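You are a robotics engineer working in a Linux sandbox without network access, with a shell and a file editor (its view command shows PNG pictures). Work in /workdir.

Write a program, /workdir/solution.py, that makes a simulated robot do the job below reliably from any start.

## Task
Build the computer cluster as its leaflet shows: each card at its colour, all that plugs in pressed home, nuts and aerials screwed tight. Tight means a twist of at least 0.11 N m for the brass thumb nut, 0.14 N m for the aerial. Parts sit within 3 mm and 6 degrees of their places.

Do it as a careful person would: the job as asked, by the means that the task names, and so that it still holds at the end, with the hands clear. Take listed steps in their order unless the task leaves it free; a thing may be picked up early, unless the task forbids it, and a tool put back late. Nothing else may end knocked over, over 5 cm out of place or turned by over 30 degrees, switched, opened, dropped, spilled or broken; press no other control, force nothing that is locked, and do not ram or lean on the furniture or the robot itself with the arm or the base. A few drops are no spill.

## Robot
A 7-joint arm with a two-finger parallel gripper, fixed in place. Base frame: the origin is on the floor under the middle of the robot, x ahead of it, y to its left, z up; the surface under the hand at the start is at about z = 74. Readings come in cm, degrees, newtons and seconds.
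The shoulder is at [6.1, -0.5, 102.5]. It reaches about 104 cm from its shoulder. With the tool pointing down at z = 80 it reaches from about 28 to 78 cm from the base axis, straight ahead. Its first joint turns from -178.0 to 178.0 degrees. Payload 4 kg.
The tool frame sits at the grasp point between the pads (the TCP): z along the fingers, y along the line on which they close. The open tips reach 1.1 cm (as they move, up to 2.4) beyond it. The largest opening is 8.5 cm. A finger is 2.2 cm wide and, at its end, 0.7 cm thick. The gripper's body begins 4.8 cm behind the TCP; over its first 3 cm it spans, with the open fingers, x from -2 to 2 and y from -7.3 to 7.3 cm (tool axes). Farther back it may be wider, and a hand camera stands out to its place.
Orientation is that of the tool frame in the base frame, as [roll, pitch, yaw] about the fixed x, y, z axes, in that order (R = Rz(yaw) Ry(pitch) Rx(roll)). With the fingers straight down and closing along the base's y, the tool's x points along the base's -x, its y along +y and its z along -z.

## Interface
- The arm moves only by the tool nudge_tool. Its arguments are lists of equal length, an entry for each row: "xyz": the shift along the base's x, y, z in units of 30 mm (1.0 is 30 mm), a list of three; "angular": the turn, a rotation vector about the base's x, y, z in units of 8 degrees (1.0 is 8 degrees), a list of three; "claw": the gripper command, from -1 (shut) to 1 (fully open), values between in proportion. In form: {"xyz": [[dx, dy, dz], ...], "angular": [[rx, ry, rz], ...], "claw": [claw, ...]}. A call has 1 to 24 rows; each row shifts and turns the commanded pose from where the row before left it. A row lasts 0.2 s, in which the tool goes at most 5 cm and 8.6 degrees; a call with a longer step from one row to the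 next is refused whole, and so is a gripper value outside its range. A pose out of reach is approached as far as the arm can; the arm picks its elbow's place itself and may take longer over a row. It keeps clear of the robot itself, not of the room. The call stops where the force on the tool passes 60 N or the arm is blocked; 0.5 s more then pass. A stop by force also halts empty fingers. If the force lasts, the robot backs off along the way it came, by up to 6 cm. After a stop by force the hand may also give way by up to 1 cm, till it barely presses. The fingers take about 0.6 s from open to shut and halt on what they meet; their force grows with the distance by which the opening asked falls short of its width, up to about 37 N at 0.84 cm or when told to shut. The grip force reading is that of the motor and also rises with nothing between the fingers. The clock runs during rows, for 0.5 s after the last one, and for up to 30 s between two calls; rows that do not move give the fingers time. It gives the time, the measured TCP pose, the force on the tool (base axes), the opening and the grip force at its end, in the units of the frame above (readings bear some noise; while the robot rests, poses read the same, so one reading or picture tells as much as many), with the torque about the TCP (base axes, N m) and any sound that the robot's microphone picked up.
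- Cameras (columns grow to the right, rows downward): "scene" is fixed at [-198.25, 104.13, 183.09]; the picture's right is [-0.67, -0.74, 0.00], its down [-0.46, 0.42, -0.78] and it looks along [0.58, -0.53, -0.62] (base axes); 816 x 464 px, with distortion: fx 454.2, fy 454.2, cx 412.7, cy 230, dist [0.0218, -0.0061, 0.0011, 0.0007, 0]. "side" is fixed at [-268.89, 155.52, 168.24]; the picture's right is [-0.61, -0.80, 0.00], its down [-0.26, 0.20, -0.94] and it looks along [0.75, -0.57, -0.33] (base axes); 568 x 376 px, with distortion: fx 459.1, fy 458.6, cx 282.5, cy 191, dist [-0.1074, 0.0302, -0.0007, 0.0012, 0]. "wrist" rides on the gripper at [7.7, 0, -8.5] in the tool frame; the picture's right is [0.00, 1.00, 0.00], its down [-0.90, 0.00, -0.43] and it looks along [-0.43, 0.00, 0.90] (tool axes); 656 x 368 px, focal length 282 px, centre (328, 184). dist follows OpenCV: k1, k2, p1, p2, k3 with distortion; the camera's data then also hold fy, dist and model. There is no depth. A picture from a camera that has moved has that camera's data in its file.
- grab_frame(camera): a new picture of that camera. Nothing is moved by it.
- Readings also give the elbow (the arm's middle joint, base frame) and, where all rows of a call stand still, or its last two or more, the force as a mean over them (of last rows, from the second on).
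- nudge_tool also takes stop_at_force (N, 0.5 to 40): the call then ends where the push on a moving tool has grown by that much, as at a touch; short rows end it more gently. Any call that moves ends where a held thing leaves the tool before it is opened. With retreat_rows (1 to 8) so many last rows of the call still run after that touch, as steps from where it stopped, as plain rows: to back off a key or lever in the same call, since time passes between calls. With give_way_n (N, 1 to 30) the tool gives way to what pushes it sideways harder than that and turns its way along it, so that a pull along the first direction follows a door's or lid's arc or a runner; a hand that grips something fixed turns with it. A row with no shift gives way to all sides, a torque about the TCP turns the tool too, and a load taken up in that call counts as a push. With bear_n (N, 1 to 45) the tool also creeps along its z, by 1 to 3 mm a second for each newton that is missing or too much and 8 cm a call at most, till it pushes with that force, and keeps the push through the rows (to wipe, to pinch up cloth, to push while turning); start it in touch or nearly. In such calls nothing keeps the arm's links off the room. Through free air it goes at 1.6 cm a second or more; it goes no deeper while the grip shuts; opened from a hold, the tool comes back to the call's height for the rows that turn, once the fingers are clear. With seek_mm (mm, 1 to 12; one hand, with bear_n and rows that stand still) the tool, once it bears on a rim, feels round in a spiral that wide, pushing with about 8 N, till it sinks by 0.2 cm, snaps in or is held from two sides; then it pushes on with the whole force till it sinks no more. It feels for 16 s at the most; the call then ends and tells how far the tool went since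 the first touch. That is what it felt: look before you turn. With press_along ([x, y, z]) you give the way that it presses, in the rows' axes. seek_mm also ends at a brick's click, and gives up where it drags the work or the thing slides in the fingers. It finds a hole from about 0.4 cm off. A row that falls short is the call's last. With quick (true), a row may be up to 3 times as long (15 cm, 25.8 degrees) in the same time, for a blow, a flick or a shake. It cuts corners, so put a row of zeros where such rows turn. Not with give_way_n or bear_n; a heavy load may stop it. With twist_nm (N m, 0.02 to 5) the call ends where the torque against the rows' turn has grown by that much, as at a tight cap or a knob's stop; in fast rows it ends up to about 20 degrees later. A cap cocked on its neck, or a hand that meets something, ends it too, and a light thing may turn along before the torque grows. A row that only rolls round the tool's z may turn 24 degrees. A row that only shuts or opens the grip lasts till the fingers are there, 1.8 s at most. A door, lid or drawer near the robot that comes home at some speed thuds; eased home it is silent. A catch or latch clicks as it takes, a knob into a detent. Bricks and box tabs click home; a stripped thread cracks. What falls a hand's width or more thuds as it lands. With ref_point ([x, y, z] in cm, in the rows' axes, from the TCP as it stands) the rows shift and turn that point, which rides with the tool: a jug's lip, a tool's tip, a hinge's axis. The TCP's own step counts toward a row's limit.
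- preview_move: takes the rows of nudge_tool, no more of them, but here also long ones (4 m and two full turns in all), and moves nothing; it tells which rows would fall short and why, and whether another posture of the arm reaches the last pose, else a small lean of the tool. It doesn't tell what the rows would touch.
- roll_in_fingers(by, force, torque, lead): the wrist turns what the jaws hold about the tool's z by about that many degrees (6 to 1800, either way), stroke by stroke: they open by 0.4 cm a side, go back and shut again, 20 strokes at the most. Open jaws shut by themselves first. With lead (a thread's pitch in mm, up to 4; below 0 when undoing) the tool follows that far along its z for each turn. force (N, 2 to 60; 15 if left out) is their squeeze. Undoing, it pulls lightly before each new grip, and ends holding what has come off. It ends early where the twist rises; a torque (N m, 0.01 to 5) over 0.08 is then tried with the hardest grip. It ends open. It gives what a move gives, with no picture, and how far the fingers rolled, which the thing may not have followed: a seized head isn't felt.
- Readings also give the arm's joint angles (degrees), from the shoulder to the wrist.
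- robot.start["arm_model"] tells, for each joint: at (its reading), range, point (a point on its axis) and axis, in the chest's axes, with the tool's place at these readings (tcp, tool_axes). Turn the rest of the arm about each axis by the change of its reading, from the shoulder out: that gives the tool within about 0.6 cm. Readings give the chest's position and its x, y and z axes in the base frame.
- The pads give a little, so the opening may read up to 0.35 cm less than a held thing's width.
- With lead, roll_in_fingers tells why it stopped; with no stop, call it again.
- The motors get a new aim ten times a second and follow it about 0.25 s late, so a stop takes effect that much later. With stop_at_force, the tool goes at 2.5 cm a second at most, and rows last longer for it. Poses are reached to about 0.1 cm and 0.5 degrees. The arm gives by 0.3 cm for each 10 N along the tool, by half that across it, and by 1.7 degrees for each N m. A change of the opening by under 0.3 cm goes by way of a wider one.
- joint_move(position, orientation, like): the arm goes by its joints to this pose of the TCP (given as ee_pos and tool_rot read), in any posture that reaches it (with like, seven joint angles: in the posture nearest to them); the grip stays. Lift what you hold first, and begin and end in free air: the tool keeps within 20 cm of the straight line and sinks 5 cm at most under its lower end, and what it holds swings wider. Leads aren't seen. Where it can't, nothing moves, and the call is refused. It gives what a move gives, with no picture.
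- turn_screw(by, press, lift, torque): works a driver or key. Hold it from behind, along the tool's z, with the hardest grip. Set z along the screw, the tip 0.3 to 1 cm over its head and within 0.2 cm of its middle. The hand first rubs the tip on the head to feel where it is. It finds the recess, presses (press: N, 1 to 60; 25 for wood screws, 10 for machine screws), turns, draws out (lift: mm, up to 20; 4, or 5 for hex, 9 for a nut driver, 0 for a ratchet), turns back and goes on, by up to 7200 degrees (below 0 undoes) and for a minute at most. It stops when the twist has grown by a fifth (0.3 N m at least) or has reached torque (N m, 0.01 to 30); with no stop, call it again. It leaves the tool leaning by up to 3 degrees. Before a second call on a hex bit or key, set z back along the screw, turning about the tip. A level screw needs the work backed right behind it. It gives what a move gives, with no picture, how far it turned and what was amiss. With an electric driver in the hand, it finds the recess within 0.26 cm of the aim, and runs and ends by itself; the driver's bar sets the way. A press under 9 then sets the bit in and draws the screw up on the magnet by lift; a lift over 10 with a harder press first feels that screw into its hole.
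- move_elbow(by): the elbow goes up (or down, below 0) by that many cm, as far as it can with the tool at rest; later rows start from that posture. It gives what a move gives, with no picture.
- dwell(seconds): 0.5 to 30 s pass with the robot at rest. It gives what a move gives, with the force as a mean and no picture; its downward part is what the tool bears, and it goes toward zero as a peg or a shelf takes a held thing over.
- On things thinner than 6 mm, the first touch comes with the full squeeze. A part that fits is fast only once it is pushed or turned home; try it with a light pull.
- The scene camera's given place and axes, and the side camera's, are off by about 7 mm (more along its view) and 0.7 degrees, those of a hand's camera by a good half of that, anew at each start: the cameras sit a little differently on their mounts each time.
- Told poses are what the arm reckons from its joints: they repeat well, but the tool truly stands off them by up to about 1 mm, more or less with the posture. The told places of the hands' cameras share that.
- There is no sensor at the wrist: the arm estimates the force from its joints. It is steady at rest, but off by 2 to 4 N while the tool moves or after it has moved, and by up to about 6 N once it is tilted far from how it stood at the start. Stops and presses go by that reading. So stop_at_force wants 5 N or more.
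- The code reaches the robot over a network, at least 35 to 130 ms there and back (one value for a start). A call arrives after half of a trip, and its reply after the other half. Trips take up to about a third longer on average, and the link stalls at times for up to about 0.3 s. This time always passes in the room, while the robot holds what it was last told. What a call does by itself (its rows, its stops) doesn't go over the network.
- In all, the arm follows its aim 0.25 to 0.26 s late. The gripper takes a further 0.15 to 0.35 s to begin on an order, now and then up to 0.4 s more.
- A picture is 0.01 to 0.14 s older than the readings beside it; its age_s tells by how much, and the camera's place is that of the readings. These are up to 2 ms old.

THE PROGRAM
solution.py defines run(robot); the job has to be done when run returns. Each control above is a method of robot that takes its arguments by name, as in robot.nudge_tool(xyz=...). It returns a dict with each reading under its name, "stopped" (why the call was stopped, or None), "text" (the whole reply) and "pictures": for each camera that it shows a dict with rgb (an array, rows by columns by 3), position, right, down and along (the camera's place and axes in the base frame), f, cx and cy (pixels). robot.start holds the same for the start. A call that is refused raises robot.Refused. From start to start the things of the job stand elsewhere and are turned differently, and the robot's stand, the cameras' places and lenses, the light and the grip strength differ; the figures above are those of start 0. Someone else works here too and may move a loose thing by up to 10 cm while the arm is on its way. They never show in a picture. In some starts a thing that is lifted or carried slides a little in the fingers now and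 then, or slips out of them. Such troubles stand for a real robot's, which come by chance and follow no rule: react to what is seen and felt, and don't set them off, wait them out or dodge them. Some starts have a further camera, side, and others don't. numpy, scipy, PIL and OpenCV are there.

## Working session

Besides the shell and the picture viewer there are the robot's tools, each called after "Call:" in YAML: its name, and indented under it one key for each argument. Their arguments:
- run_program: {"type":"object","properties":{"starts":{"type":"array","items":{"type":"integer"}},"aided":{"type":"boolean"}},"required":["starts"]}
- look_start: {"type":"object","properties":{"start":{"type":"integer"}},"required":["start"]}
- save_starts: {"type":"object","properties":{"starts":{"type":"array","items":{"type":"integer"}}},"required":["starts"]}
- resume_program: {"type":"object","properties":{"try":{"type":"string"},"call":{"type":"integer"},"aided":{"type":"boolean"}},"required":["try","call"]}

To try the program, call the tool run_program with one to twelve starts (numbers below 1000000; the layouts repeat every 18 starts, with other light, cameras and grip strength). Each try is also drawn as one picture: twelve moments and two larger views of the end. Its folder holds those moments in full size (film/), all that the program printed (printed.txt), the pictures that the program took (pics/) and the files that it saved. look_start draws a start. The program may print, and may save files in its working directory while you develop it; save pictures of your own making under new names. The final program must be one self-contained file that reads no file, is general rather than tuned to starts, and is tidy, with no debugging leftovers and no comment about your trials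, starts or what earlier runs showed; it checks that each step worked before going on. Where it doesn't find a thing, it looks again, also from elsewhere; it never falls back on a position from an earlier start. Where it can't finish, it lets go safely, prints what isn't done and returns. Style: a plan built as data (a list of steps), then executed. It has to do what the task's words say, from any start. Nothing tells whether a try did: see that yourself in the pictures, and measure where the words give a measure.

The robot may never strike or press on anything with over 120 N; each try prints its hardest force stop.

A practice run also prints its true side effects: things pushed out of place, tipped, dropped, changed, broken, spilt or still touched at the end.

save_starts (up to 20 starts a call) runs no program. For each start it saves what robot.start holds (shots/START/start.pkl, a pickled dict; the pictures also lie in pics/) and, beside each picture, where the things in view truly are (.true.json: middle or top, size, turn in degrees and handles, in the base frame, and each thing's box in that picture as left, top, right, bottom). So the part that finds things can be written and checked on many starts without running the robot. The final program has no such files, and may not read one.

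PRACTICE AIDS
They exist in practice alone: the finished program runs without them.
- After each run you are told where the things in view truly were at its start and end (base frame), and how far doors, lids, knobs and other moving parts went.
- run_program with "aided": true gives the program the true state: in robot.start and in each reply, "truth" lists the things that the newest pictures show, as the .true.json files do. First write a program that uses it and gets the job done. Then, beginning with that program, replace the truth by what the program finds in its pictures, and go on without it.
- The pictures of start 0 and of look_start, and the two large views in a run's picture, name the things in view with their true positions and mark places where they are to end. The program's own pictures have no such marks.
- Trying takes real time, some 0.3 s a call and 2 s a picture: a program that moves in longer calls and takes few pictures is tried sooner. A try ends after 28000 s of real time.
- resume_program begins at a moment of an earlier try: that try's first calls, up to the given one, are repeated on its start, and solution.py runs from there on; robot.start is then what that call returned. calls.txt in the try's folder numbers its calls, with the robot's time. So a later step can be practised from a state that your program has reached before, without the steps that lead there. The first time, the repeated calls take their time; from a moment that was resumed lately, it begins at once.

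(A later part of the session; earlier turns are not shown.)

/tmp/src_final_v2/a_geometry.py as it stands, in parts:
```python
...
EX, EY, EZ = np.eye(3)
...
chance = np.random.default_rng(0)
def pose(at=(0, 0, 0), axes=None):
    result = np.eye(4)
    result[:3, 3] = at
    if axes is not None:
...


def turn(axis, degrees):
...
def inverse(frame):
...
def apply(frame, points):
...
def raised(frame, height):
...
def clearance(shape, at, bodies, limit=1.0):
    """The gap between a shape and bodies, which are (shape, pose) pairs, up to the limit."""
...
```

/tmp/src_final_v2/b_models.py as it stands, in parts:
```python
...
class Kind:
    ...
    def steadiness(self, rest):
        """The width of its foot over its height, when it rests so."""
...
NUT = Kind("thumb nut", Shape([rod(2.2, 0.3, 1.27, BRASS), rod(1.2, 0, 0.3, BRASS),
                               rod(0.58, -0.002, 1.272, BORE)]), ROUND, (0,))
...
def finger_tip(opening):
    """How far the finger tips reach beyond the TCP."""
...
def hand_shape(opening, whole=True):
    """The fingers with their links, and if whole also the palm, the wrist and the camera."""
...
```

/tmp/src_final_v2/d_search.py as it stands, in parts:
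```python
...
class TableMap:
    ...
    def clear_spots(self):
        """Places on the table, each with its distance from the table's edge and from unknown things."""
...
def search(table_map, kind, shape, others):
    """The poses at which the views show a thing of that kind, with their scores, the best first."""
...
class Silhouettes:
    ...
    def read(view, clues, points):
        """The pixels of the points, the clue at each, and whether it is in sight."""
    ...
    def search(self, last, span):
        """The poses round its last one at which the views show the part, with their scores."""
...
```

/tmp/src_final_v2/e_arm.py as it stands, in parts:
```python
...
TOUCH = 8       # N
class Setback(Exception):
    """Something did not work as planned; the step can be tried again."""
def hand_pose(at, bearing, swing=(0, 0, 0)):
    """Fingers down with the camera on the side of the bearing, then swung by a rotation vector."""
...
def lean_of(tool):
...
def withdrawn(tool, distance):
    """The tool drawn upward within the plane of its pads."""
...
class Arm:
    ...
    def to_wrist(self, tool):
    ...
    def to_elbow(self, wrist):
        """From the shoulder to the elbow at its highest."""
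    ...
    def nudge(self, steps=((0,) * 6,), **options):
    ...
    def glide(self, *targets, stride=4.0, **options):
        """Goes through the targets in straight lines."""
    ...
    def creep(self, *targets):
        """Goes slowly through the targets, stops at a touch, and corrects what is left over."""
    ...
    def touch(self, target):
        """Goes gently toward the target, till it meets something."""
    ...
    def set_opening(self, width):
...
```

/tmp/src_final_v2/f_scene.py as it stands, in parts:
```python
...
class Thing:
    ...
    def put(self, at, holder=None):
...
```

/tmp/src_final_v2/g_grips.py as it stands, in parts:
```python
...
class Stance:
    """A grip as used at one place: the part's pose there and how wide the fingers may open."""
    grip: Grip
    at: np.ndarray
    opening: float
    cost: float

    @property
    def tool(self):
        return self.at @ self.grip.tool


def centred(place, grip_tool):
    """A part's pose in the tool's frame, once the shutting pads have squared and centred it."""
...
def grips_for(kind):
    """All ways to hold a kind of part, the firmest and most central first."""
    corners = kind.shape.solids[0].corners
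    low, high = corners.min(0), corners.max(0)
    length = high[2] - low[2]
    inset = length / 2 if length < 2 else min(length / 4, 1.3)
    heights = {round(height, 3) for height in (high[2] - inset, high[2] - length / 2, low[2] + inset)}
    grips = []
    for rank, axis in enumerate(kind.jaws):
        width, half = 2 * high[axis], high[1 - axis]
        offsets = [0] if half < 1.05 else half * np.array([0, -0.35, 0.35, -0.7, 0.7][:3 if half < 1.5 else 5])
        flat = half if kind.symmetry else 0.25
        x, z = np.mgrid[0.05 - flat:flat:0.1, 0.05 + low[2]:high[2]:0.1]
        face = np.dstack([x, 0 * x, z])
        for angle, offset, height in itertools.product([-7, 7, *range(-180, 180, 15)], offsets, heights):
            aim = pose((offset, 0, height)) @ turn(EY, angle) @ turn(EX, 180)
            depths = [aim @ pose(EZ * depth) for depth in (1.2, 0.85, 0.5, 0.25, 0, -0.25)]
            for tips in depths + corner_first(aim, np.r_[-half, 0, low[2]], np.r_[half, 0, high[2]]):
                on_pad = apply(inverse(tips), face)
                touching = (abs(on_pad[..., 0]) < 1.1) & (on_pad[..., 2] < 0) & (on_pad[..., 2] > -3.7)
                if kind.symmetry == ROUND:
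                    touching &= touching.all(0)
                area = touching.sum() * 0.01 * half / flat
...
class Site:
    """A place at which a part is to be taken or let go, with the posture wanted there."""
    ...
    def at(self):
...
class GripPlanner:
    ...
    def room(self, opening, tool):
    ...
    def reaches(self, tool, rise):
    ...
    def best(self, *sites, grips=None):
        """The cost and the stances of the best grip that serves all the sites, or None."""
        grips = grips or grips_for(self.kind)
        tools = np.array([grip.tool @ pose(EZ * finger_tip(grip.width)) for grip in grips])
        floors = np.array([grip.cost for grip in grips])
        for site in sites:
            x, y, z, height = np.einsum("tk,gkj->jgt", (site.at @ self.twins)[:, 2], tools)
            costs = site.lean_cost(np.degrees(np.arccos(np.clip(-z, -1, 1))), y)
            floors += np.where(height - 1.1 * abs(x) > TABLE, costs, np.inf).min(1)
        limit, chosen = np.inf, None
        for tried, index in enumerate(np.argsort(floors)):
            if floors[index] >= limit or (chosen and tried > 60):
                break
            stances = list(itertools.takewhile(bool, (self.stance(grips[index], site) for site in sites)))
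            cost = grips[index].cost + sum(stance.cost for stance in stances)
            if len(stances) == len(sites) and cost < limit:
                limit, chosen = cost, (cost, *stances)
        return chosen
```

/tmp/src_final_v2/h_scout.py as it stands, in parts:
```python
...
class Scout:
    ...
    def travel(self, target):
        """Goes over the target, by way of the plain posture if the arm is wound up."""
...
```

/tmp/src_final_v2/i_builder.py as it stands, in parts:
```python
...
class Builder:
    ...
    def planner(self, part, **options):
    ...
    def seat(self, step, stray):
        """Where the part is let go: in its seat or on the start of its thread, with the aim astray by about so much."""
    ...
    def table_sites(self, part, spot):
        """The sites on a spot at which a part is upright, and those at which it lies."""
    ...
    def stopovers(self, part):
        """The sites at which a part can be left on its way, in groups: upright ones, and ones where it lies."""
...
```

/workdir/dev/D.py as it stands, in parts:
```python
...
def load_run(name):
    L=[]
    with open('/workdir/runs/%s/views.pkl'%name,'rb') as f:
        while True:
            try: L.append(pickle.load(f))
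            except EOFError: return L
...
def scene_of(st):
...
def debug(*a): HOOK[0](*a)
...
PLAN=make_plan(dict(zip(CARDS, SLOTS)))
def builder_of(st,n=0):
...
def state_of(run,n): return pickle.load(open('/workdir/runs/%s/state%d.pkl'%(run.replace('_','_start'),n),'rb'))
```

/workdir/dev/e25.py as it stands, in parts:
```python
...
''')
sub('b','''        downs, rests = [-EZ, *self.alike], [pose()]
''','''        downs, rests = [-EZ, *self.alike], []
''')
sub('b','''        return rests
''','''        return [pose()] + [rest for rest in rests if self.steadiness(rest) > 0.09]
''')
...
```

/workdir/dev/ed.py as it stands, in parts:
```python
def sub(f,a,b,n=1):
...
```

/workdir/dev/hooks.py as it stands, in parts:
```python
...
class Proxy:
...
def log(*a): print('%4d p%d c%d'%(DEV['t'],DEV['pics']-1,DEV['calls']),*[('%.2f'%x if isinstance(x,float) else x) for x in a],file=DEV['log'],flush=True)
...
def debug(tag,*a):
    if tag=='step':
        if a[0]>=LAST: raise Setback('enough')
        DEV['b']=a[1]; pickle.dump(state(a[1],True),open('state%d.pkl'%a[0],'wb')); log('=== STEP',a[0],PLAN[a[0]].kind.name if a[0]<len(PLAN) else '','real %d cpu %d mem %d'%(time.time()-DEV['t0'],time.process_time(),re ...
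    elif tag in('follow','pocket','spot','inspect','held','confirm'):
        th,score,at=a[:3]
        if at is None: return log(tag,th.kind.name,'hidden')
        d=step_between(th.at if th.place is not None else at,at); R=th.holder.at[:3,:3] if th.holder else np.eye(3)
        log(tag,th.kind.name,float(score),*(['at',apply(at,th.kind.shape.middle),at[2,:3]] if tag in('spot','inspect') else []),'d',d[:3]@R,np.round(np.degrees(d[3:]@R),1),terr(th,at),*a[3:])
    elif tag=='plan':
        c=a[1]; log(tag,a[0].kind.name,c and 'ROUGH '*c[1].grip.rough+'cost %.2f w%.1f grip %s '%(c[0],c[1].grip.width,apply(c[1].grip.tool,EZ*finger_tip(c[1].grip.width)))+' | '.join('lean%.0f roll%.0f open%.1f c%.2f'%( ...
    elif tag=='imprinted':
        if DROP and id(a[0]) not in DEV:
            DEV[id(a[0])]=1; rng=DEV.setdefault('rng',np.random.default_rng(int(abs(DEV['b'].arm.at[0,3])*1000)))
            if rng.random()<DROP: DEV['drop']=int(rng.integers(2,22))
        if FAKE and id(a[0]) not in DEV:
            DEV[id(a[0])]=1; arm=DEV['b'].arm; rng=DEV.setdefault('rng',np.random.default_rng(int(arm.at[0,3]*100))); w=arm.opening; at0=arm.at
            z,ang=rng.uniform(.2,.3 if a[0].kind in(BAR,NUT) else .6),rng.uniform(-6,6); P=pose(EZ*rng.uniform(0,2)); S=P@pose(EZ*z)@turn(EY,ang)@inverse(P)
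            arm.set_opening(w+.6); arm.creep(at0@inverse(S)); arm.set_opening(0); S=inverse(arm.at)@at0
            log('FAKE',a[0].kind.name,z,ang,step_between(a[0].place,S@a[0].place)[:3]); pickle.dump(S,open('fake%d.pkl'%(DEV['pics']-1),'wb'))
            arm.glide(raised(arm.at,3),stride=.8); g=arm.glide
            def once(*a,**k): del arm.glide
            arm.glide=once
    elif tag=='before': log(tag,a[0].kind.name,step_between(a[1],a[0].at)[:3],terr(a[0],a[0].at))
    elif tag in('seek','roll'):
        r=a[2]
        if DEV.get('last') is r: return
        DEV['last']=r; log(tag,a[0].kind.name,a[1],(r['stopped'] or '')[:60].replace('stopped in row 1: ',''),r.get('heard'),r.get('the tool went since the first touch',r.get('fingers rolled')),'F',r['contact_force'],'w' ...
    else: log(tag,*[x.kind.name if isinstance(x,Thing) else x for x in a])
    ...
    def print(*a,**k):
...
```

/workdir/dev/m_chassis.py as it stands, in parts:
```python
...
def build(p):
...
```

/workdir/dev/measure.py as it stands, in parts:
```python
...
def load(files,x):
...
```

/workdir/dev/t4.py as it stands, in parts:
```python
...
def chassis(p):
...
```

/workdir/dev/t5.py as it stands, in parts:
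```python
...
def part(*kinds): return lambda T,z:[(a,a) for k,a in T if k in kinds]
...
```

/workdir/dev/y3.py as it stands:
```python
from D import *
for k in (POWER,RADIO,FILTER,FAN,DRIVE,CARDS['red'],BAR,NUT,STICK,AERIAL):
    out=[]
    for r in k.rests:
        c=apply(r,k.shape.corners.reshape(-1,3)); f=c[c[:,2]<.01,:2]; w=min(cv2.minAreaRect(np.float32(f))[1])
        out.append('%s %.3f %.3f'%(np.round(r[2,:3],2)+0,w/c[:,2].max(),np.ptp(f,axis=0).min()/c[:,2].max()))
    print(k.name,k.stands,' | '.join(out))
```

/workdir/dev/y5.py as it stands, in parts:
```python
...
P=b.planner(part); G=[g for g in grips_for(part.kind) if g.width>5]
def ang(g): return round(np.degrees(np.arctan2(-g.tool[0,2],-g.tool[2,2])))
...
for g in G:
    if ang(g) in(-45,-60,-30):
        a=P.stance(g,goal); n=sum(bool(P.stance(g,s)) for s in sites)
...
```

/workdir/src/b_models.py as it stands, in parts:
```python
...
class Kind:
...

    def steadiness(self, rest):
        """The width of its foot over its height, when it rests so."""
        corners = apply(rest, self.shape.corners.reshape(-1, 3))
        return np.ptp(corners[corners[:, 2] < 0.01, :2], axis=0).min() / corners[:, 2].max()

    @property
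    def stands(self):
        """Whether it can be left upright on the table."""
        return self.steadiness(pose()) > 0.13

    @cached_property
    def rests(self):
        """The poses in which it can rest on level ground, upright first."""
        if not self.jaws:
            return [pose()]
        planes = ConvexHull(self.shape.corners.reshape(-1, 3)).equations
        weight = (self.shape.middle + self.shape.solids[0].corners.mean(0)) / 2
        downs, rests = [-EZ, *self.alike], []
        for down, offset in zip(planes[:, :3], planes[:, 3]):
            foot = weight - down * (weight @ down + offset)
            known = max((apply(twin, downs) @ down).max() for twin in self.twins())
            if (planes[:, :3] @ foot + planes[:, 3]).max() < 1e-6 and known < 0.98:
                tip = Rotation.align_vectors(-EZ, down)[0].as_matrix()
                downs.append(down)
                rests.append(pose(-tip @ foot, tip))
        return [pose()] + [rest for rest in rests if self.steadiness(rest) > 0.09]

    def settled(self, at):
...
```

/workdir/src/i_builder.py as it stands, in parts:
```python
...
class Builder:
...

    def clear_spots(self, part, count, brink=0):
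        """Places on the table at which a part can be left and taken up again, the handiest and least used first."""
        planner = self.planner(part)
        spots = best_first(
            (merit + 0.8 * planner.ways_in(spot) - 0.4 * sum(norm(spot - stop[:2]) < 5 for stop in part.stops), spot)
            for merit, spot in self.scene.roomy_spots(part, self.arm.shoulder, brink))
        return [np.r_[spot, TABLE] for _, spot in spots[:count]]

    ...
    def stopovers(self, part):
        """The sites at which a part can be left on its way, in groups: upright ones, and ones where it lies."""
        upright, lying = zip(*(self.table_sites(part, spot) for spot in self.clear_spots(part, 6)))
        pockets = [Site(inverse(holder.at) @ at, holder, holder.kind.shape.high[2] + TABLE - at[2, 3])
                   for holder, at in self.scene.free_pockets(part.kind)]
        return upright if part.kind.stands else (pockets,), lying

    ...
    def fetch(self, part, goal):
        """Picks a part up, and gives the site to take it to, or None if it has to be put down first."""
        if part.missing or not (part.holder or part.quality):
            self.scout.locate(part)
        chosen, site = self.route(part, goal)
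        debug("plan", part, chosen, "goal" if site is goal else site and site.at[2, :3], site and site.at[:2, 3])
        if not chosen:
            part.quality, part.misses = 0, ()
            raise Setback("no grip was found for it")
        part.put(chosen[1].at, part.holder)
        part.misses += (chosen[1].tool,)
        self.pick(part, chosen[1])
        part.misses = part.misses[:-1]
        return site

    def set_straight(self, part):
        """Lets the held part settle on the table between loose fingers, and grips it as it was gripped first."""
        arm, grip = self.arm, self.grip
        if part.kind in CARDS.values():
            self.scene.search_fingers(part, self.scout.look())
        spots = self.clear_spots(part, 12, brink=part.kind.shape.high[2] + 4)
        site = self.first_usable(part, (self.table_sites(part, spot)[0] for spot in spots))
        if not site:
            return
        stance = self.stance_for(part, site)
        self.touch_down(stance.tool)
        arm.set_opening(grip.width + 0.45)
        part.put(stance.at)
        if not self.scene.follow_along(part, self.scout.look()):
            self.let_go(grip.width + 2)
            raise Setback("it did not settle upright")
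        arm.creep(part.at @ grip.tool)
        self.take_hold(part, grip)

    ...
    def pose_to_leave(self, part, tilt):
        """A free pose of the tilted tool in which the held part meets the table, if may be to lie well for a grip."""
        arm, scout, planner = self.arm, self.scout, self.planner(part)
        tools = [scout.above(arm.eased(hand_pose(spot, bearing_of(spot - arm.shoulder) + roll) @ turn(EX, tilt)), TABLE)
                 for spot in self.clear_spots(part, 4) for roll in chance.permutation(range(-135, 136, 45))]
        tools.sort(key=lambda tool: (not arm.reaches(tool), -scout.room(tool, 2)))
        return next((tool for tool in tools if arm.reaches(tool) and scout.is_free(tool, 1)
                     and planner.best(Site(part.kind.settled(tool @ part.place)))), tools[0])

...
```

```bash
cd /workdir/dev; cat > e27.py <<'EOF'
from ed import *
sub('b','''    def steadiness(self, rest):
        """The width of its foot over its height, when it rests so."""
        corners = apply(rest, self.shape.corners.reshape(-1, 3))
        return np.ptp(corners[corners[:, 2] < 0.01, :2], axis=0).min() / corners[:, 2].max()

    @property
    def stands(self):
        """Whether it can be left upright on the table."""
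        return self.steadiness(pose()) > 0.13
''','''    @property
    def stands(self):
        """Whether its foot is wide enough to leave it upright on the table."""
        corners = self.shape.corners.reshape(-1, 3)
        return np.ptp(corners[corners[:, 2] < 0.01, :2], axis=0).min() > 0.13 * self.shape.high[2]
''')
sub('b','''        downs, rests = [-EZ, *self.alike], []
''','''        downs, rests = [-EZ, *self.alike], [pose()]
''')
sub('b','''        return [pose()] + [rest for rest in rests if self.steadiness(rest) > 0.09]
''','''        return rests
''')
sub('g','''    grips = []
    for rank, axis in enumerate(kind.jaws):''','''    angles, grips = [-52, -37, -7, 7, 37, 52, *range(-180, 180, 15)], []
    for rank, axis in enumerate(kind.jaws):''')
sub('g','itertools.product([-7, 7, *range(-180, 180, 15)], offsets, heights)','itertools.product(angles, offsets, heights)')
EOF
grep -q "angles, grips" ../src/g_grips.py || python e27.py; sed -i 's/in(-45,-60,-30)/in(-37,-52)/' y5.py; python y5.py | sort | head -40; python y3.py | grep card
```

```text
-37 [ 0.15 -0.    7.45] cam 1.0 2.8 (np.float64(3.6), -103) 0
-37 [ 0.3  -0.    7.25] cam 1.0 2.5 (np.float64(3.6), -103) 0
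-37 [-0.15  0.    7.85] cam 1.0 4.6 (np.float64(3.6), -103) 0
-37 [-0.19  0.    6.99] cam -1.0 2.8 None 2
-37 [0.   0.   7.65] cam 1.0 3.3 (np.float64(3.6), -103) 0
-37 [0.88 0.   7.72] cam 1.0 2.9 (np.float64(3.6), -102) 0
-52 [-0.2  0.   7.8] cam -1.0 4.5 None 12
-52 [-0.2  0.   7.8] cam 1.0 4.5 None 3
-52 [0.   0.   7.65] cam -1.0 3.4 None 12
-52 [0.   0.   7.65] cam 1.0 3.4 None 3
-52 [0.68 0.   7.93] cam 1.0 2.9 (np.float64(4.8), -108) 0
red card False [0. 0. 1.] 0.019 0.019 | [0.   0.38 0.93] 0.017 0.017 | [0.99 0.   0.1 ] 3.226 3.226 | [ 0. -1.  0.] 0.025 0.025 | [-1.    0.   -0.05] 1.530 1.530 | [0. 1. 0.] 0.025 0.025 | [ 0.  0. -1.] 0.192 0.192
```

```bash
cd /workdir/dev; sed -i '/^sites=/,$d' y5.py; cat >> y5.py <<'EOF'
names=[t.kind.name for t in [b.scene.chassis,b.scene.leaflet,*b.scene.racks,*b.scene.parts] if not t.missing and t is not part]+['ground']
for g in G:
    if ang(g) in(-37,-45,-52):
        t=goal.at@g.tool; h=hand_shape(5.6); c=[clearance(h,t,[o]) for o in P.others]; w=b.arm.to_wrist(t); e=b.arm.to_elbow(w)
        print(ang(g),apply(g.tool,EZ*finger_tip(g.width)).round(2),'cam',np.sign(g.tool[2,0]),'reach',b.arm.reaches(t),P.reaches(t,6.75),'clear %.2f %s self %.2f room %.2f'%(min(c),names[np.argmin(c)],clearance(h,t,[(part.kind.shape,goal.at)]),P.room(6.1,t)))
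EOF
python y5.py | sort | head -40; grep -n "def hand_shape" -A28 ../src/b_models.py
```

```text
-37 [ 0.15 -0.    7.45] cam -1.0 reach True True clear -0.50 chassis self -0.00 room -0.50
-37 [ 0.15 -0.    7.45] cam 1.0 reach True True clear 0.36 green card self -0.00 room 0.29
-37 [ 0.3  -0.    7.25] cam -1.0 reach True True clear -0.74 chassis self -0.00 room -0.74
-37 [ 0.3  -0.    7.25] cam 1.0 reach True True clear 0.32 green card self -0.00 room 0.33
-37 [ 0.51 -0.    6.97] cam -1.0 reach True True clear -0.93 chassis self -0.30 room -0.93
-37 [ 0.51 -0.    6.97] cam 1.0 reach True True clear 0.34 green card self -0.30 room 0.30
-37 [ 0.72 -0.    6.69] cam -1.0 reach True True clear -1.12 chassis self -0.30 room -1.12
-37 [ 0.72 -0.    6.69] cam 1.0 reach True True clear 0.36 green card self -0.30 room 0.29
-37 [-0.15  0.    7.85] cam -1.0 reach True True clear -0.00 chassis self -0.00 room -0.00
-37 [-0.15  0.    7.85] cam 1.0 reach True True clear 0.34 green card self -0.00 room 0.36
-37 [-0.19  0.    6.99] cam -1.0 reach True True clear -0.67 chassis self -0.00 room -0.67
-37 [-0.19  0.    6.99] cam 1.0 reach True True clear -0.00 green card self -0.00 room 0.25
-37 [0.   0.   7.65] cam -1.0 reach True True clear -0.25 chassis self -0.00 room -0.25
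-37 [0.   0.   7.65] cam 1.0 reach True True clear 0.39 green card self -0.00 room 0.32
-37 [0.88 0.   7.72] cam -1.0 reach True True clear -0.38 chassis self -0.00 room -0.38
-37 [0.88 0.   7.72] cam 1.0 reach True True clear 0.90 green card self -0.00 room 0.83
-45 [ 0.18 -0.    7.47] cam -1.0 reach True True clear -1.66 chassis self -0.00 room -1.66
-45 [ 0.18 -0.    7.47] cam 1.0 reach True True clear 0.10 green card self -0.00 room 0.25
-45 [ 0.35 -0.    7.3 ] cam -1.0 reach True True clear -1.91 chassis self -0.06 room -1.91
-45 [ 0.35 -0.    7.3 ] cam 1.0 reach True True clear 0.10 green card self -0.06 room 0.25
-45 [ 0.6  -0.    7.05] cam -1.0 reach True True clear -2.17 chassis self -0.30 room -2.17
-45 [ 0.6  -0.    7.05] cam 1.0 reach True True clear 0.10 green card self -0.30 room 0.25
-45 [ 0.85 -0.    6.8 ] cam -1.0 reach True True clear -2.35 chassis self -0.30 room -2.35
-45 [ 0.85 -0.    6.8 ] cam 1.0 reach True True clear 0.10 green card self -0.30 room 0.25
-45 [-0.09  0.    6.87] cam -1.0 reach True True clear -1.90 chassis self -0.05 room -1.90
-45 [-0.09  0.    6.87] cam 1.0 reach True True clear -0.00 green card self -0.05 room 0.25
-45 [-0.18  0.    7.83] cam -1.0 reach True True clear -1.16 chassis self -0.00 room -1.16
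-45 [-0.18  0.    7.83] cam 1.0 reach True True clear 0.10 green card self -0.00 room 0.25
-45 [0.   0.   7.65] cam -1.0 reach True True clear -1.41 chassis self -0.00 room -1.41
-45 [0.   0.   7.65] cam 1.0 reach True True clear 0.08 green card self -0.00 room 0.25
-45 [0.78 0.   7.84] cam -1.0 reach True True clear -1.63 chassis self -0.00 room -1.63
-45 [0.78 0.   7.84] cam 1.0 reach True True clear 0.63 green card self -0.00 room 0.56
-52 [ 0.2 -0.   7.5] cam -1.0 reach True True clear -2.50 chassis self -0.00 room -2.50
-52 [ 0.2 -0.   7.5] cam 1.0 reach True True clear -0.00 green card self -0.00 room 0.25
-52 [ 0.39 -0.    7.34] cam -1.0 reach True True clear -2.64 chassis self -0.13 room -2.64
-52 [ 0.39 -0.    7.34] cam 1.0 reach True True clear -0.00 green card self -0.13 room 0.25
-52 [ 0.67 -0.    7.13] cam -1.0 reach True True clear -2.65 chassis self -0.30 room -2.65
-52 [ 0.67 -0.    7.13] cam 1.0 reach True True clear -0.00 green card self -0.30 room 0.25
-52 [ 0.95 -0.    6.91] cam -1.0 reach True True clear -2.65 chassis self -0.30 room -2.65
-52 [ 0.95 -0.    6.91] cam 1.0 reach True True clear -0.00 green card self -0.30 room 0.25
156:def hand_shape(opening, whole=True):
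157-    """The fingers with their links, and if whole also the palm, the wrist and the camera."""
158-    y, z, wide = opening / 2, finger_tip(opening), 6.4 + 0.11 * opening
159-    sections = [
160-        (2.2, [(y, z), (y + 0.7, z), (y + 0.7, z - 3.75), (y, z - 3.75)]),
161-        (1.6, [(y + 0.6, z - 0.1), (y + 1.2, z - 0.8), (y + 1.55, z - 3.4), (y + 0.6, z - 3.75)]),
162-        (1.6, [(y + 0.3, z - 3.8), (y + 1.5, z - 3.4), (y + 3.2, z - 4.5), (y + 0.3, z - 5.5)]),
163-        (3.3, [(y + 0.2, z - 4.4), (y + 0.9, z - 3.9), (y + 1.6, z - 4.3), (2.6, -8.5), (0.6, -8.5)]),
164-        (2.7, [(y + 1.4, z - 5), (y + 2.9, z - 4.4), (wide, -6.8), (wide, -9.5), (2, -9.5)])]
165-    solids = [slab(width, np.multiply(section, (side, 1)), HAND)
166-              for width, section in sections for side in (-1, 1)]
167-    if whole:
168-        solids += [box(4, 6, -7.8, -4.8, HAND), box(7.6, 9, -12, -7.8, HAND),
169-                   box(6.2, 9.6, -12.5, -7.2, HAND, x=6.6), rod(10, -35, -12, HAND)]
170-    return Shape(solids)
```

```bash
cd /workdir/dev; cat > y6.py <<'EOF'
from D import *
import time
def ang(g): return round(np.degrees(np.arctan2(-g.tool[0,2],-g.tool[2,2])))
runs={}
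for d in sorted(glob.glob('/workdir/runs/02[12]_*')+glob.glob('/workdir/runs/019_*')):
    if os.path.exists(d+'/state10.pkl'): runs[int(d.split('start')[1])%18]=os.path.basename(d).replace('start','')
for lay in sorted(runs)[int(sys.argv[1])::2]:
    out=[]
    for n in (6,7,8,9):
        b=builder_of(state_of(runs[lay],n),lay); part=b.scene.parts[n]; goal=b.seat(PLAN[n],0); part.put(raised(part.at,30))
        P=b.planner(part); ALL=[g for g in grips_for(part.kind) if g.width>5]; OLD=[g for g in ALL if abs(ang(g)) not in(37,52)]
        pk=b.stopovers(part)[0][0]; tk=[Site(s.place@turn(EZ,180),s.holder,s.entry) for s in pk]; S=[b.table_sites(part,q)[1] for q in b.clear_spots(part,12)]
        def first(sign,T,G):
            return next((i for i,ss in enumerate(S) if any(P.best(s,t,grips=G) for s in ss if sign*s.at[2,0]>.9 for t in T)),'-')
        out.append('%s/%s/%s %s'%(first(-1,[goal]+pk,OLD),first(-1,[goal]+pk,ALL),first(-1,[goal]+pk+tk,OLD),first(1,[goal]+pk,OLD)))
    print(lay,' | '.join(out),flush=True)
EOF
(timeout 560 python y6.py 0 > /tmp/a0 &  timeout 560 python y6.py 1 > /tmp/a1; wait); cat /tmp/a0 /tmp/a1 | sort -n
```

```text
1 0/0/0 0 | 0/0/0 0 | 0/0/0 0 | 0/0/0 0
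3 0/0/0 0 | 0/0/0 0 | 0/0/0 0 | 0/0/0 0
5 0/0/0 0 | 0/0/0 0 | 0/0/0 0 | 0/0/0 0
7 0/0/0 0 | 0/0/0 0 | 0/0/0 0 | 2/2/0 0
9 0/0/0 0 | 0/0/0 0 | 0/0/0 0 | 1/1/0 0
11 0/0/0 0 | 0/0/0 0 | 0/0/0 0 | 1/1/0 0
13 0/0/0 0 | 2/2/2 0 | 3/3/2 0 | 0/0/0 0
15 0/0/0 0 | 0/0/0 0 | 0/0/0 0 | 0/0/0 0
17 0/0/0 0 | 0/0/0 0 | 0/0/0 0 | 0/0/0 0Traceback (most recent call last):
  File "/workdir/dev/y6.py", line 10, in <module>
    b=builder_of(state_of(runs[lay],n),lay); part=b.scene.parts[n]; goal=b.seat(PLAN[n],0); part.put(raised(part.at,30))
                                                                                                     ~~~~~~^^^^^^^^^^^^
  File "/workdir/src/a_geometry.py", line 65, in raised
    return pose(EZ * height) @ frame
           ~~~~~~~~~~~~~~~~~~^~~~~~~
ValueError: matmul: Input operand 1 does not have enough dimensions (has 0, gufunc core with signature (n?,k),(k,m?)->(n?,m?) requires 1)
```

```bash
cd /workdir/dev; sed -i "s/; part.put(raised(part.at,30))/; part.put(pose((30,50,120)))/; s/for lay in sorted(runs)\[int(sys.argv\[1\])::2\]/for lay in sorted(runs)[int(sys.argv[1])::4]/" y6.py; (timeout 560 python y6.py 0 > /tmp/a0 &  timeout 560 python y6.py 2 > /tmp/a1; wait); cat /tmp/a0 /tmp/a1 | sort -n; python - <<'EOF'
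from D import *
for d in sorted(glob.glob('/workdir/runs/02[1246]_*')+glob.glob('/workdir/runs/019_*')):
    if os.path.exists(d+'/state0.pkl'):
        s=scene_of(pickle.load(open(d+'/state0.pkl','rb'))); m=[t.kind.name for t in [s.leaflet,*s.racks,*s.parts] if t.missing]
        if m: print(d[-12:],m)
EOF
```

```text
0 0/0/0 0 | 0/0/0 0 | 0/0/0 0 | 0/0/0 0
2 0/0/0 0 | 0/0/0 0 | 0/0/0 0 | 6/6/0 0
4 0/0/0 0 | 0/0/0 0 | 0/0/0 0 | 0/0/0 0
6 0/0/0 0 | 0/0/0 0 | 0/0/0 0 | 0/0/0 0
8 0/0/0 0 | 0/0/0 0 | 0/0/0 0 | 0/0/0 0
10 0/0/0 0 | 0/0/0 0 | 0/0/0 0 | 0/0/0 0
12 0/0/0 0 | 0/0/0 0 | 0/0/0 0 | 0/0/0 0
14 0/0/0 0 | 0/0/0 0 | 0/0/0 0 | 0/0/0 0
16 0/0/0 0 | 0/0/0 0 | 0/0/0 0 | 2/2/0 0
019_start126 ['leaflet', 'yellow card']
```

```bash
cd /workdir/dev; cat > e28.py <<'EOF'
from ed import *
sub('g','''    angles, grips = [-52, -37, -7, 7, 37, 52, *range(-180, 180, 15)], []
''','''    grips = []
''')
sub('g','itertools.product(angles, offsets, heights)','itertools.product([-7, 7, *range(-180, 180, 15)], offsets, heights)')
sub('i','''    def clear_spots(self, part, count, brink=0):''','''    def clear_spots(self, part, brink=0):''')
sub('i','for _, spot in spots[:count]]','for _, spot in spots]')
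sub('i','self.clear_spots(part, 6)','self.clear_spots(part)')
sub('i','self.clear_spots(part, 12, brink=','self.clear_spots(part, brink=')
sub('i','self.clear_spots(part, 4)','self.clear_spots(part)[:4]')
EOF
grep -q "angles, grips" ../src/g_grips.py && python e28.py; cat > y7.py <<'EOF'
from D import *
rng=np.random.default_rng(0)
for run,n,p in (('024_140',12,278),('026_150',12,138),('026_143',15,None)):
    L=load_run(run.replace('_','_start'))
    if p is None:
        import re; p=int(re.search(r'p(\d+) c\d+ SETBACK boot stick no grip',open('/workdir/runs/026_start143/log.txt').read())[1])+1
    st=L[p]['state']; st['clear']=state_of(run,n)['clear']; b=builder_of(st,int(run[4:])); part=[q for q in b.scene.parts if q.kind is PLAN[n].kind and q.imprint and not q.holder][0]
    print(run,p,apply(inverse(b.scene.chassis.at),part.middle).round(1),part.at[2].round(2))
    P=b.planner(part); found=[]
    if part.kind is not NUT: continue
    for i in range(20000):
        yaw,ang,off,dep,skew=rng.uniform(0,360),rng.uniform(-64,64),rng.uniform(-.9,.9),rng.uniform(.1,.8),rng.uniform(-15,15)*(i%2)
        t=pose(part.middle+EZ*.2)@turn(EZ,yaw)@turn(EX,skew)@turn(EY,ang)@turn(EX,180)@pose((off,0,dep-finger_tip(2.2)))
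        if P.reaches(t,3.5) and clearance(hand_shape(2.2),t,P.others)>.05 and (r:=P.room(2.7,t))>.05: found.append((r,yaw,ang,off,dep,skew))
    print(len(found)); print(np.round(sorted(found)[::-1][:8],2))
EOF
python y7.py; python ov.py 3 024_140:278,279,280:12 026_150:138,139,140:12
```

```text
024_140 278 [ 8.6 -6.2  1.7] [ 0.04 -0.05 -1.   76.36]
4
[[  0.11 352.58  -9.32   0.57   0.16  13.41]
 [  0.11 113.07  -2.93  -0.61   0.15 -12.77]
 [  0.1  179.06   8.76  -0.72   0.32  -9.43]
 [  0.06 296.05   3.31   0.89   0.11  12.37]]
026_150 138 [-8.9 -5.3  1.7] [-0.01 -0.02  1.   75.06]
0
[]
026_143 435 [-15.3  20.2   0.4] [-1.   -0.   -0.   74.38]
```

View /workdir/v/a.png

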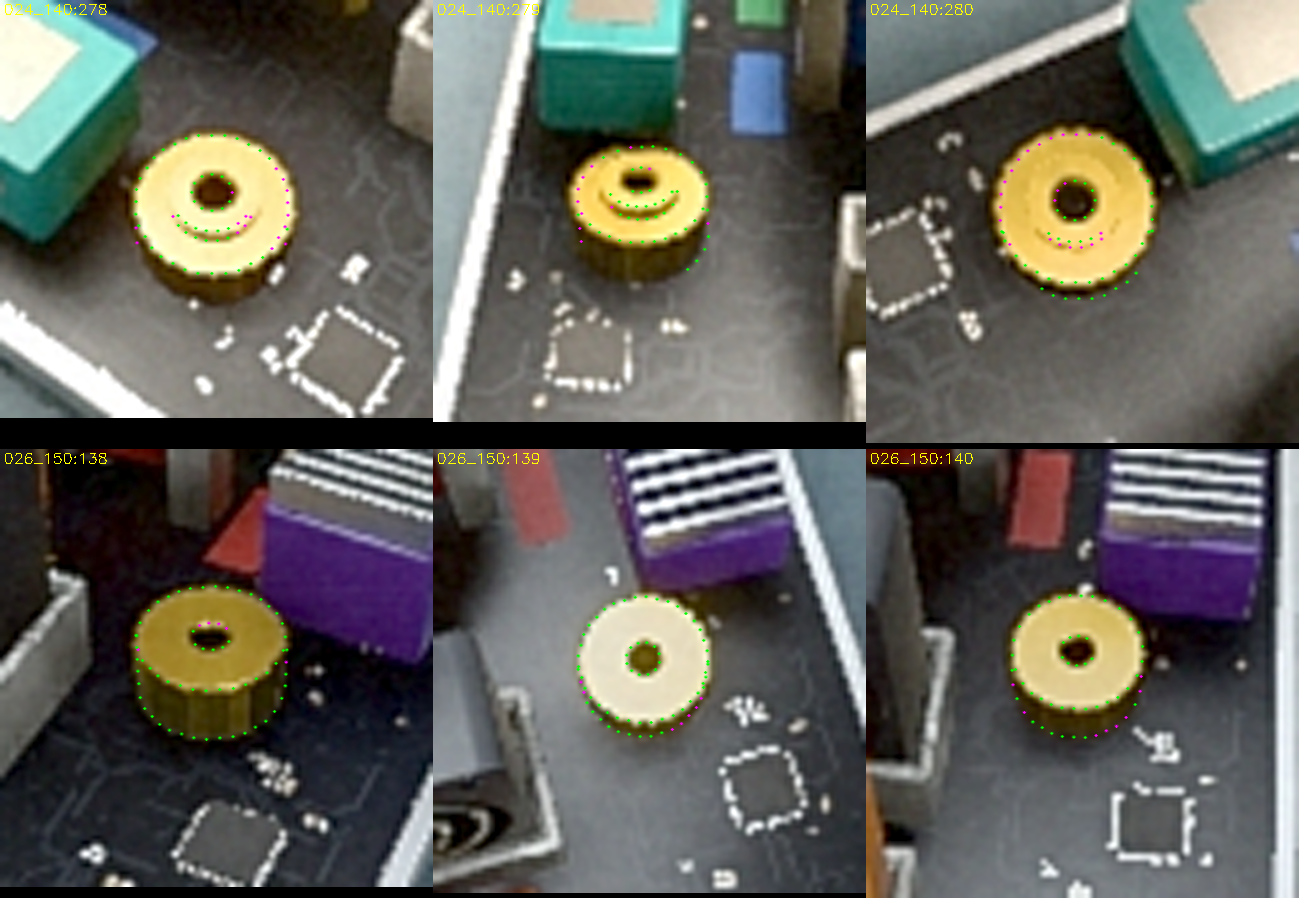

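```bash
cd /workdir/dev; sed -n 20,110p ../src/a_geometry.py | grep -n "^def \|chance" -A1 | grep -v "^--" | cut -c1-140; grep -n "def clearance" -A16 ../src/a_geometry.py; grep -n "def lowest" -A3 ../src/a_geometry.py
```

```text
5:chance = np.random.default_rng(0)
6-
8:def pose(at=(0, 0, 0), axes=None):
9-    result = np.eye(4)
16:def turn(axis, degrees):
17-    return pose(axes=cv2.Rodrigues(axis * np.radians(degrees))[0])
20:def inverse(frame):
21-    return pose(-frame[:3, 3] @ frame[:3, :3], frame[:3, :3].T)
24:def apply(frame, points):
25-    return np.asarray(points) @ frame[:3, :3].T + frame[:3, 3]
28:def moved(frame, step):
29-    """The frame shifted by step[:3] and turned about its origin by step[3:] (radians)."""
33:def step_between(start, end):
34-    """The step for which moved(start, step) is end."""
39:def apart(first, second):
40-    """Distance and angle (degrees) between two poses."""
45:def raised(frame, height):
46-    return pose(EZ * height) @ frame
49:def unit(vectors):
50-    return vectors / (norm(vectors, axis=-1, keepdims=True) + 1e-12)
53:def aligned(frame, axis, target, pivot):
54-    """The frame turned about the pivot by the least that takes the axis to the target."""
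59:def bearing_of(vector):
60-    return np.degrees(np.arctan2(vector[1], vector[0]))
63:def beyond(corners, spots):
64-    """How far the spots lie outside the corners' outline, as seen from above."""
69:def spread_along(runs, count):
70-    """For points spread evenly along the runs, how far along its run each lies, and on which one."""
193:def clearance(shape, at, bodies, limit=1.0):
194-    """The gap between a shape and bodies, which are (shape, pose) pairs, up to the limit."""
195-    for other, other_at in bodies:
196-        relative = inverse(other_at) @ at
197-        if norm(apply(relative, shape.middle) - other.middle) < shape.radius + other.radius + limit:
198-            limit = other.distance(apply(relative, shape.dots), limit)
199-            limit = shape.distance(apply(inverse(relative), other.dots), limit)
200-    return limit
180:    def lowest(self, at):
181-        return apply(at, self.corners)[..., 2].min()
182-
183-    def distance(self, points, limit):
```

```bash
cd /workdir/dev; cat > e29.py <<'EOF'
from ed import *
sub('g','''                limit, chosen = cost, (cost, *stances)
        return chosen
''','''                limit, chosen = cost, (cost, *stances)
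        return chosen

    def way_out(self, at):
        """A pose of the shut hand on a hemmed-in part, and a shift that slides it to where it can be gripped."""
        shape, tools = self.kind.shape, []
        top = np.r_[apply(at, shape.middle)[:2], apply(at, shape.corners)[..., 2].max()]
        for swing in sorted(chance.uniform(-0.7, 0.7, (600, 3)) * [1, 1, 0], key=norm):
            tips = hand_pose(top, chance.uniform(0, 360), swing)
            tool = tips @ pose(np.clip(5 * tips[2, :3], -1, 1) * [1.1, 0.7, finger_tip(0)])
            tools += [tool] * bool(self.reaches(tool, 3.5) and self.room(0, tool) > 0.15)
        for length, bearing in itertools.product((3, 5, 8), chance.permutation(range(0, 360, 15))) if tools else ():
            way = [pose(apply(turn(EZ, bearing), EX * (done + 1))) for done in range(length)]
            if all(clearance(shape, raised(shift @ at, 0.4), self.others) > 0 for shift in way):
                usable = (tool for tool in tools
                          if all(self.reaches(shift @ tool, 3.5) and self.room(0, shift @ tool) > 0.1 for shift in way))
                for tool in usable if all(self.best(Site(shift @ at)) for shift in way[-2:]) else ():
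                    return tool, way[-1][:3, 3]
        raise Setback("no grip was found for it")
''')
sub('i','''            part.quality, part.misses = 0, ()
            raise Setback("no grip was found for it")
''','''            part.quality, part.misses = 0, ()
            if not part.holder:
                self.slide_out(part)
            raise Setback("there was no room to grip it")
''')
sub('i','''    def set_straight(self, part):''','''    def slide_out(self, part):
        """Draws a part out of a tight spot, with the shut fingers bearing on it."""
        arm, (tool, shift) = self.arm, self.planner(part).way_out(part.at)
        debug("slide", part, shift, lean_of(tool))
        self.scout.travel(withdrawn(tool, 5))
        arm.set_opening(0)
        arm.creep(withdrawn(tool, 5), withdrawn(tool, 0.7))
        arm.touch(raised(tool, -1))
        arm.nudge([np.r_[shift / 20, 0, 0, 0]] * 20, bear_n=TOUCH, press_along=[0, 0, -1])
        debug("slid", part, arm.at[:3, 3] - tool[:3, 3], arm.reply["stopped"], arm.reply["contact_force"])
        part.put(pose(shift) @ part.at)
        arm.glide(withdrawn(arm.at, 5), stride=1.5)

    def set_straight(self, part):''')
EOF
grep -q "way_out" ../src/g_grips.py || python e29.py; cat > y8.py <<'EOF'
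from D import *
import re,time
for d in sorted(glob.glob('/workdir/runs/0[12][0-9]_*')):
    if not os.path.exists(d+'/views.pkl') or d<'/workdir/runs/017': continue
    L=None
    for blk in open(d+'/log.txt').read().split('=== STEP ')[1:]:
        m=re.search(r'p(\d+) c(\d+) SETBACK .* no grip',blk)
        if not m: continue
        n=int(blk.split()[0]); run=os.path.basename(d); L=L or load_run(run); p=int(m[1])+1
        try:
            st=L[p]['state']; st['clear']=state_of(run.replace('start',''),n)['clear']; b=builder_of(st,int(run[9:])); part=[q for q in b.scene.parts if q.kind is PLAN[n].kind and q.imprint and not q.holder and not q.missing][0]
        except Exception as e: continue
        t=time.time()
        try: tool,sh=b.planner(part).way_out(part.at); r='lean %d shift %s'%(lean_of(tool),(sh@b.scene.chassis.at[:3,:3]).round(1))
        except Setback: r='none'
        print(run,n,'p',p,'c',m[2],part.kind.name,apply(inverse(b.scene.chassis.at),part.middle).round(1),'SKIP'*('SKIPPED' in blk),r,'%.0fs'%(time.time()-t),flush=True)
EOF
timeout 570 python y8.py
```

```text
017_start100 8 p 225 c 783 green card [-19.2   0.1   1.6] SKIP lean 0 shift [-2.2 -2.   0. ] 2s
017_start100 9 p 240 c 821 blue card [-13.9  12.    1. ] SKIP none 1s
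017_start101 4 p 124 c 352 drive [25.3  8.4  4.3] SKIP none 1s
017_start101 5 p 130 c 364 drive [25.3  8.4  4.3] SKIP none 1s
017_start101 6 p 148 c 407 red card [-24.7   7.4   3.1] SKIP none 2s
017_start102 13 p 199 c 662 boot stick [-15.8  35.9   1.9] SKIP none 0s
017_start102 14 p 213 c 694 boot stick [-17.   25.8   0.9] SKIP none 0s
017_start102 15 p 238 c 748 boot stick [-16.6  26.5   0.5] SKIP none 0s
017_start102 16 p 250 c 774 boot stick [-16.6  26.5   0.5] SKIP none 0s
017_start103 8 p 156 c 544 green card [-11.4   9.8   2. ] SKIP none 2s
017_start103 10 p 187 c 630 locking bar [-0.1 -1.4 10. ] SKIP none 2s
017_start103 17 p 243 c 816 aerial [-8.8 22.4  0.6] SKIP lean 22 shift [ 0. -8.  0.] 14s
017_start103 18 p 249 c 828 aerial [-8.9 22.3  0.6] SKIP lean 26 shift [ 5.7 -5.6  0. ] 12s
017_start107 2 p 47 c 148 dust filter [-0.5  5.1  4. ] SKIP lean 1 shift [-0.8  2.9  0. ] 3s
017_start107 3 p 64 c 192 fan [36.7 15.4  1.1]  lean 8 shift [-2.5 -4.3 -0. ] 2s
017_start107 7 p 114 c 366 yellow card [-34.2   7.5   1.4] SKIP lean 11 shift [-3.  0.  0.] 1s
017_start108 3 p 83 c 251 fan [-5.9 23.4  3.3] SKIP none 0s
018_start113 8 p 306 c 841 green card [4.  0.9 4.9]  none 2s
018_start117 13 p 391 c 1306 boot stick [-7.5  2.   1.9]  none 2s
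024_start139 2 p 64 c 188 dust filter [25.4 16.   0.6]  none 1s
024_start140 12 p 278 c 801 thumb nut [ 8.6 -6.2  1.7] SKIP lean 2 shift [ 2.1 -2.1  0. ] 42s
026_start143 15 p 435 c 1172 boot stick [-15.3  20.2   0.4]  none 0s
026_start149 15 p 291 c 924 boot stick [-7.4 -3.9  1.5]  none 2s
026_start150 12 p 138 c 466 thumb nut [-8.9 -5.3  1.7] SKIP lean 14 shift [-2.7 -1.3 -0. ] 16s
```

```bash
cd /workdir/dev; cat > mid.py <<'EOF'
from D import *
# mid.py run step pic : a resumable state from the middle of a step
run,n,p=sys.argv[1],int(sys.argv[2]),int(sys.argv[3])
st=load_run(run.replace('_','_start'))[p]['state']; st['clear']=state_of(run,n)['clear']
os.makedirs('/workdir/runs/x',exist_ok=True); pickle.dump(st,open('/workdir/runs/x/state%d.pkl'%n,'wb')); open('/workdir/runs/x/log.txt','w')
os.system('cd /workdir; python build.py x %d %d'%(n,n+1))
EOF
python mid.py 026_150 12 138; sed -n 464,468p ../runs/026_start150/calls.txt
```

```text
[]
2406 lines
464 876.5 s grab_frame
465 878.6 s nudge_tool
466 878.6 s grab_frame
467 910.2 s nudge_tool
468 910.2 s grab_frame
```

Call:
resume_program:
  try: "026_start150"
  call: 466
  aided: true

```text
start 150: the program ran to its end; ended at 1167 s after 56 calls; force stops 0; side effects: none; picture: runs/027_start150/film.png
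truly, at the start (base frame, cm): cluster chassis middle [43.4, 33.7, 79.6], turned -25.0 degrees; dust filter middle [68.4, 18.5, 77.9], turned -45.0 degrees; cluster fan middle [60.5, -7.1, 77.0], turned 45.0 degrees; locking bar middle [32.9, 20.5, 74.4], turned -41.0 degrees; red computer card middle [29.0, 55.1, 78.6], turned -45.0 degrees; boot stick middle [10.2, 46.4, 76.2], turned -45.0 degrees; yellow computer card middle [23.9, 60.2, 78.6], turned -45.0 degrees; boot stick middle [12.6, 44.0, 76.2], turned -45.0 degrees; green computer card middle [31.6, 52.6, 78.6], turned -45.0 degrees; boot stick middle [15.0, 41.6, 76.2], turned -45.0 degrees; blue computer card middle [26.5, 57.7, 78.6], turned -45.0 degrees; boot stick middle [17.4, 39.2, 76.2], turned -45.0 degrees; storage drive middle [62.8, 24.2, 78.3], turned -45.0 degrees; storage drive middle [65.6, 21.4, 78.3], turned -45.0 degrees; power module middle [64.4, -1.1, 75.7], turned -94.0 degrees; radio module middle [48.4, -1.2, 75.3], turned 154.0 degrees
truly, at the end (base frame, cm): cluster chassis middle [43.4, 33.5, 79.6], turned -25.0 degrees; dust filter middle [31.3, 39.1, 78.6], turned -25.0 degrees; cluster fan middle [34.2, 37.8, 78.1], turned -25.0 degrees; locking bar middle [42.9, 32.3, 84.0], turned -25.0 degrees; red computer card middle [39.2, 35.5, 79.4], turned -25.0 degrees; boot stick middle [10.2, 46.4, 76.2], turned -45.0 degrees; yellow computer card middle [42.1, 34.2, 79.4], turned -25.0 degrees; boot stick middle [12.6, 44.0, 76.2], turned -45.0 degrees; green computer card middle [45.0, 32.8, 79.4], turned -25.0 degrees; boot stick middle [15.0, 41.6, 76.2], turned -45.0 degrees; blue computer card middle [47.9, 31.5, 79.4], turned -25.0 degrees; boot stick middle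 [17.4, 39.2, 76.2], turned -45.0 degrees; storage drive middle [52.9, 29.1, 79.0], turned -25.0 degrees; storage drive middle [55.6, 27.8, 79.0], turned -25.0 degrees; power module middle [35.8, 29.4, 76.9], turned 155.0 degrees; radio module middle [45.2, 25.0, 76.5], turned 155.0 degrees
thumb nut: there was no room to grip it
```

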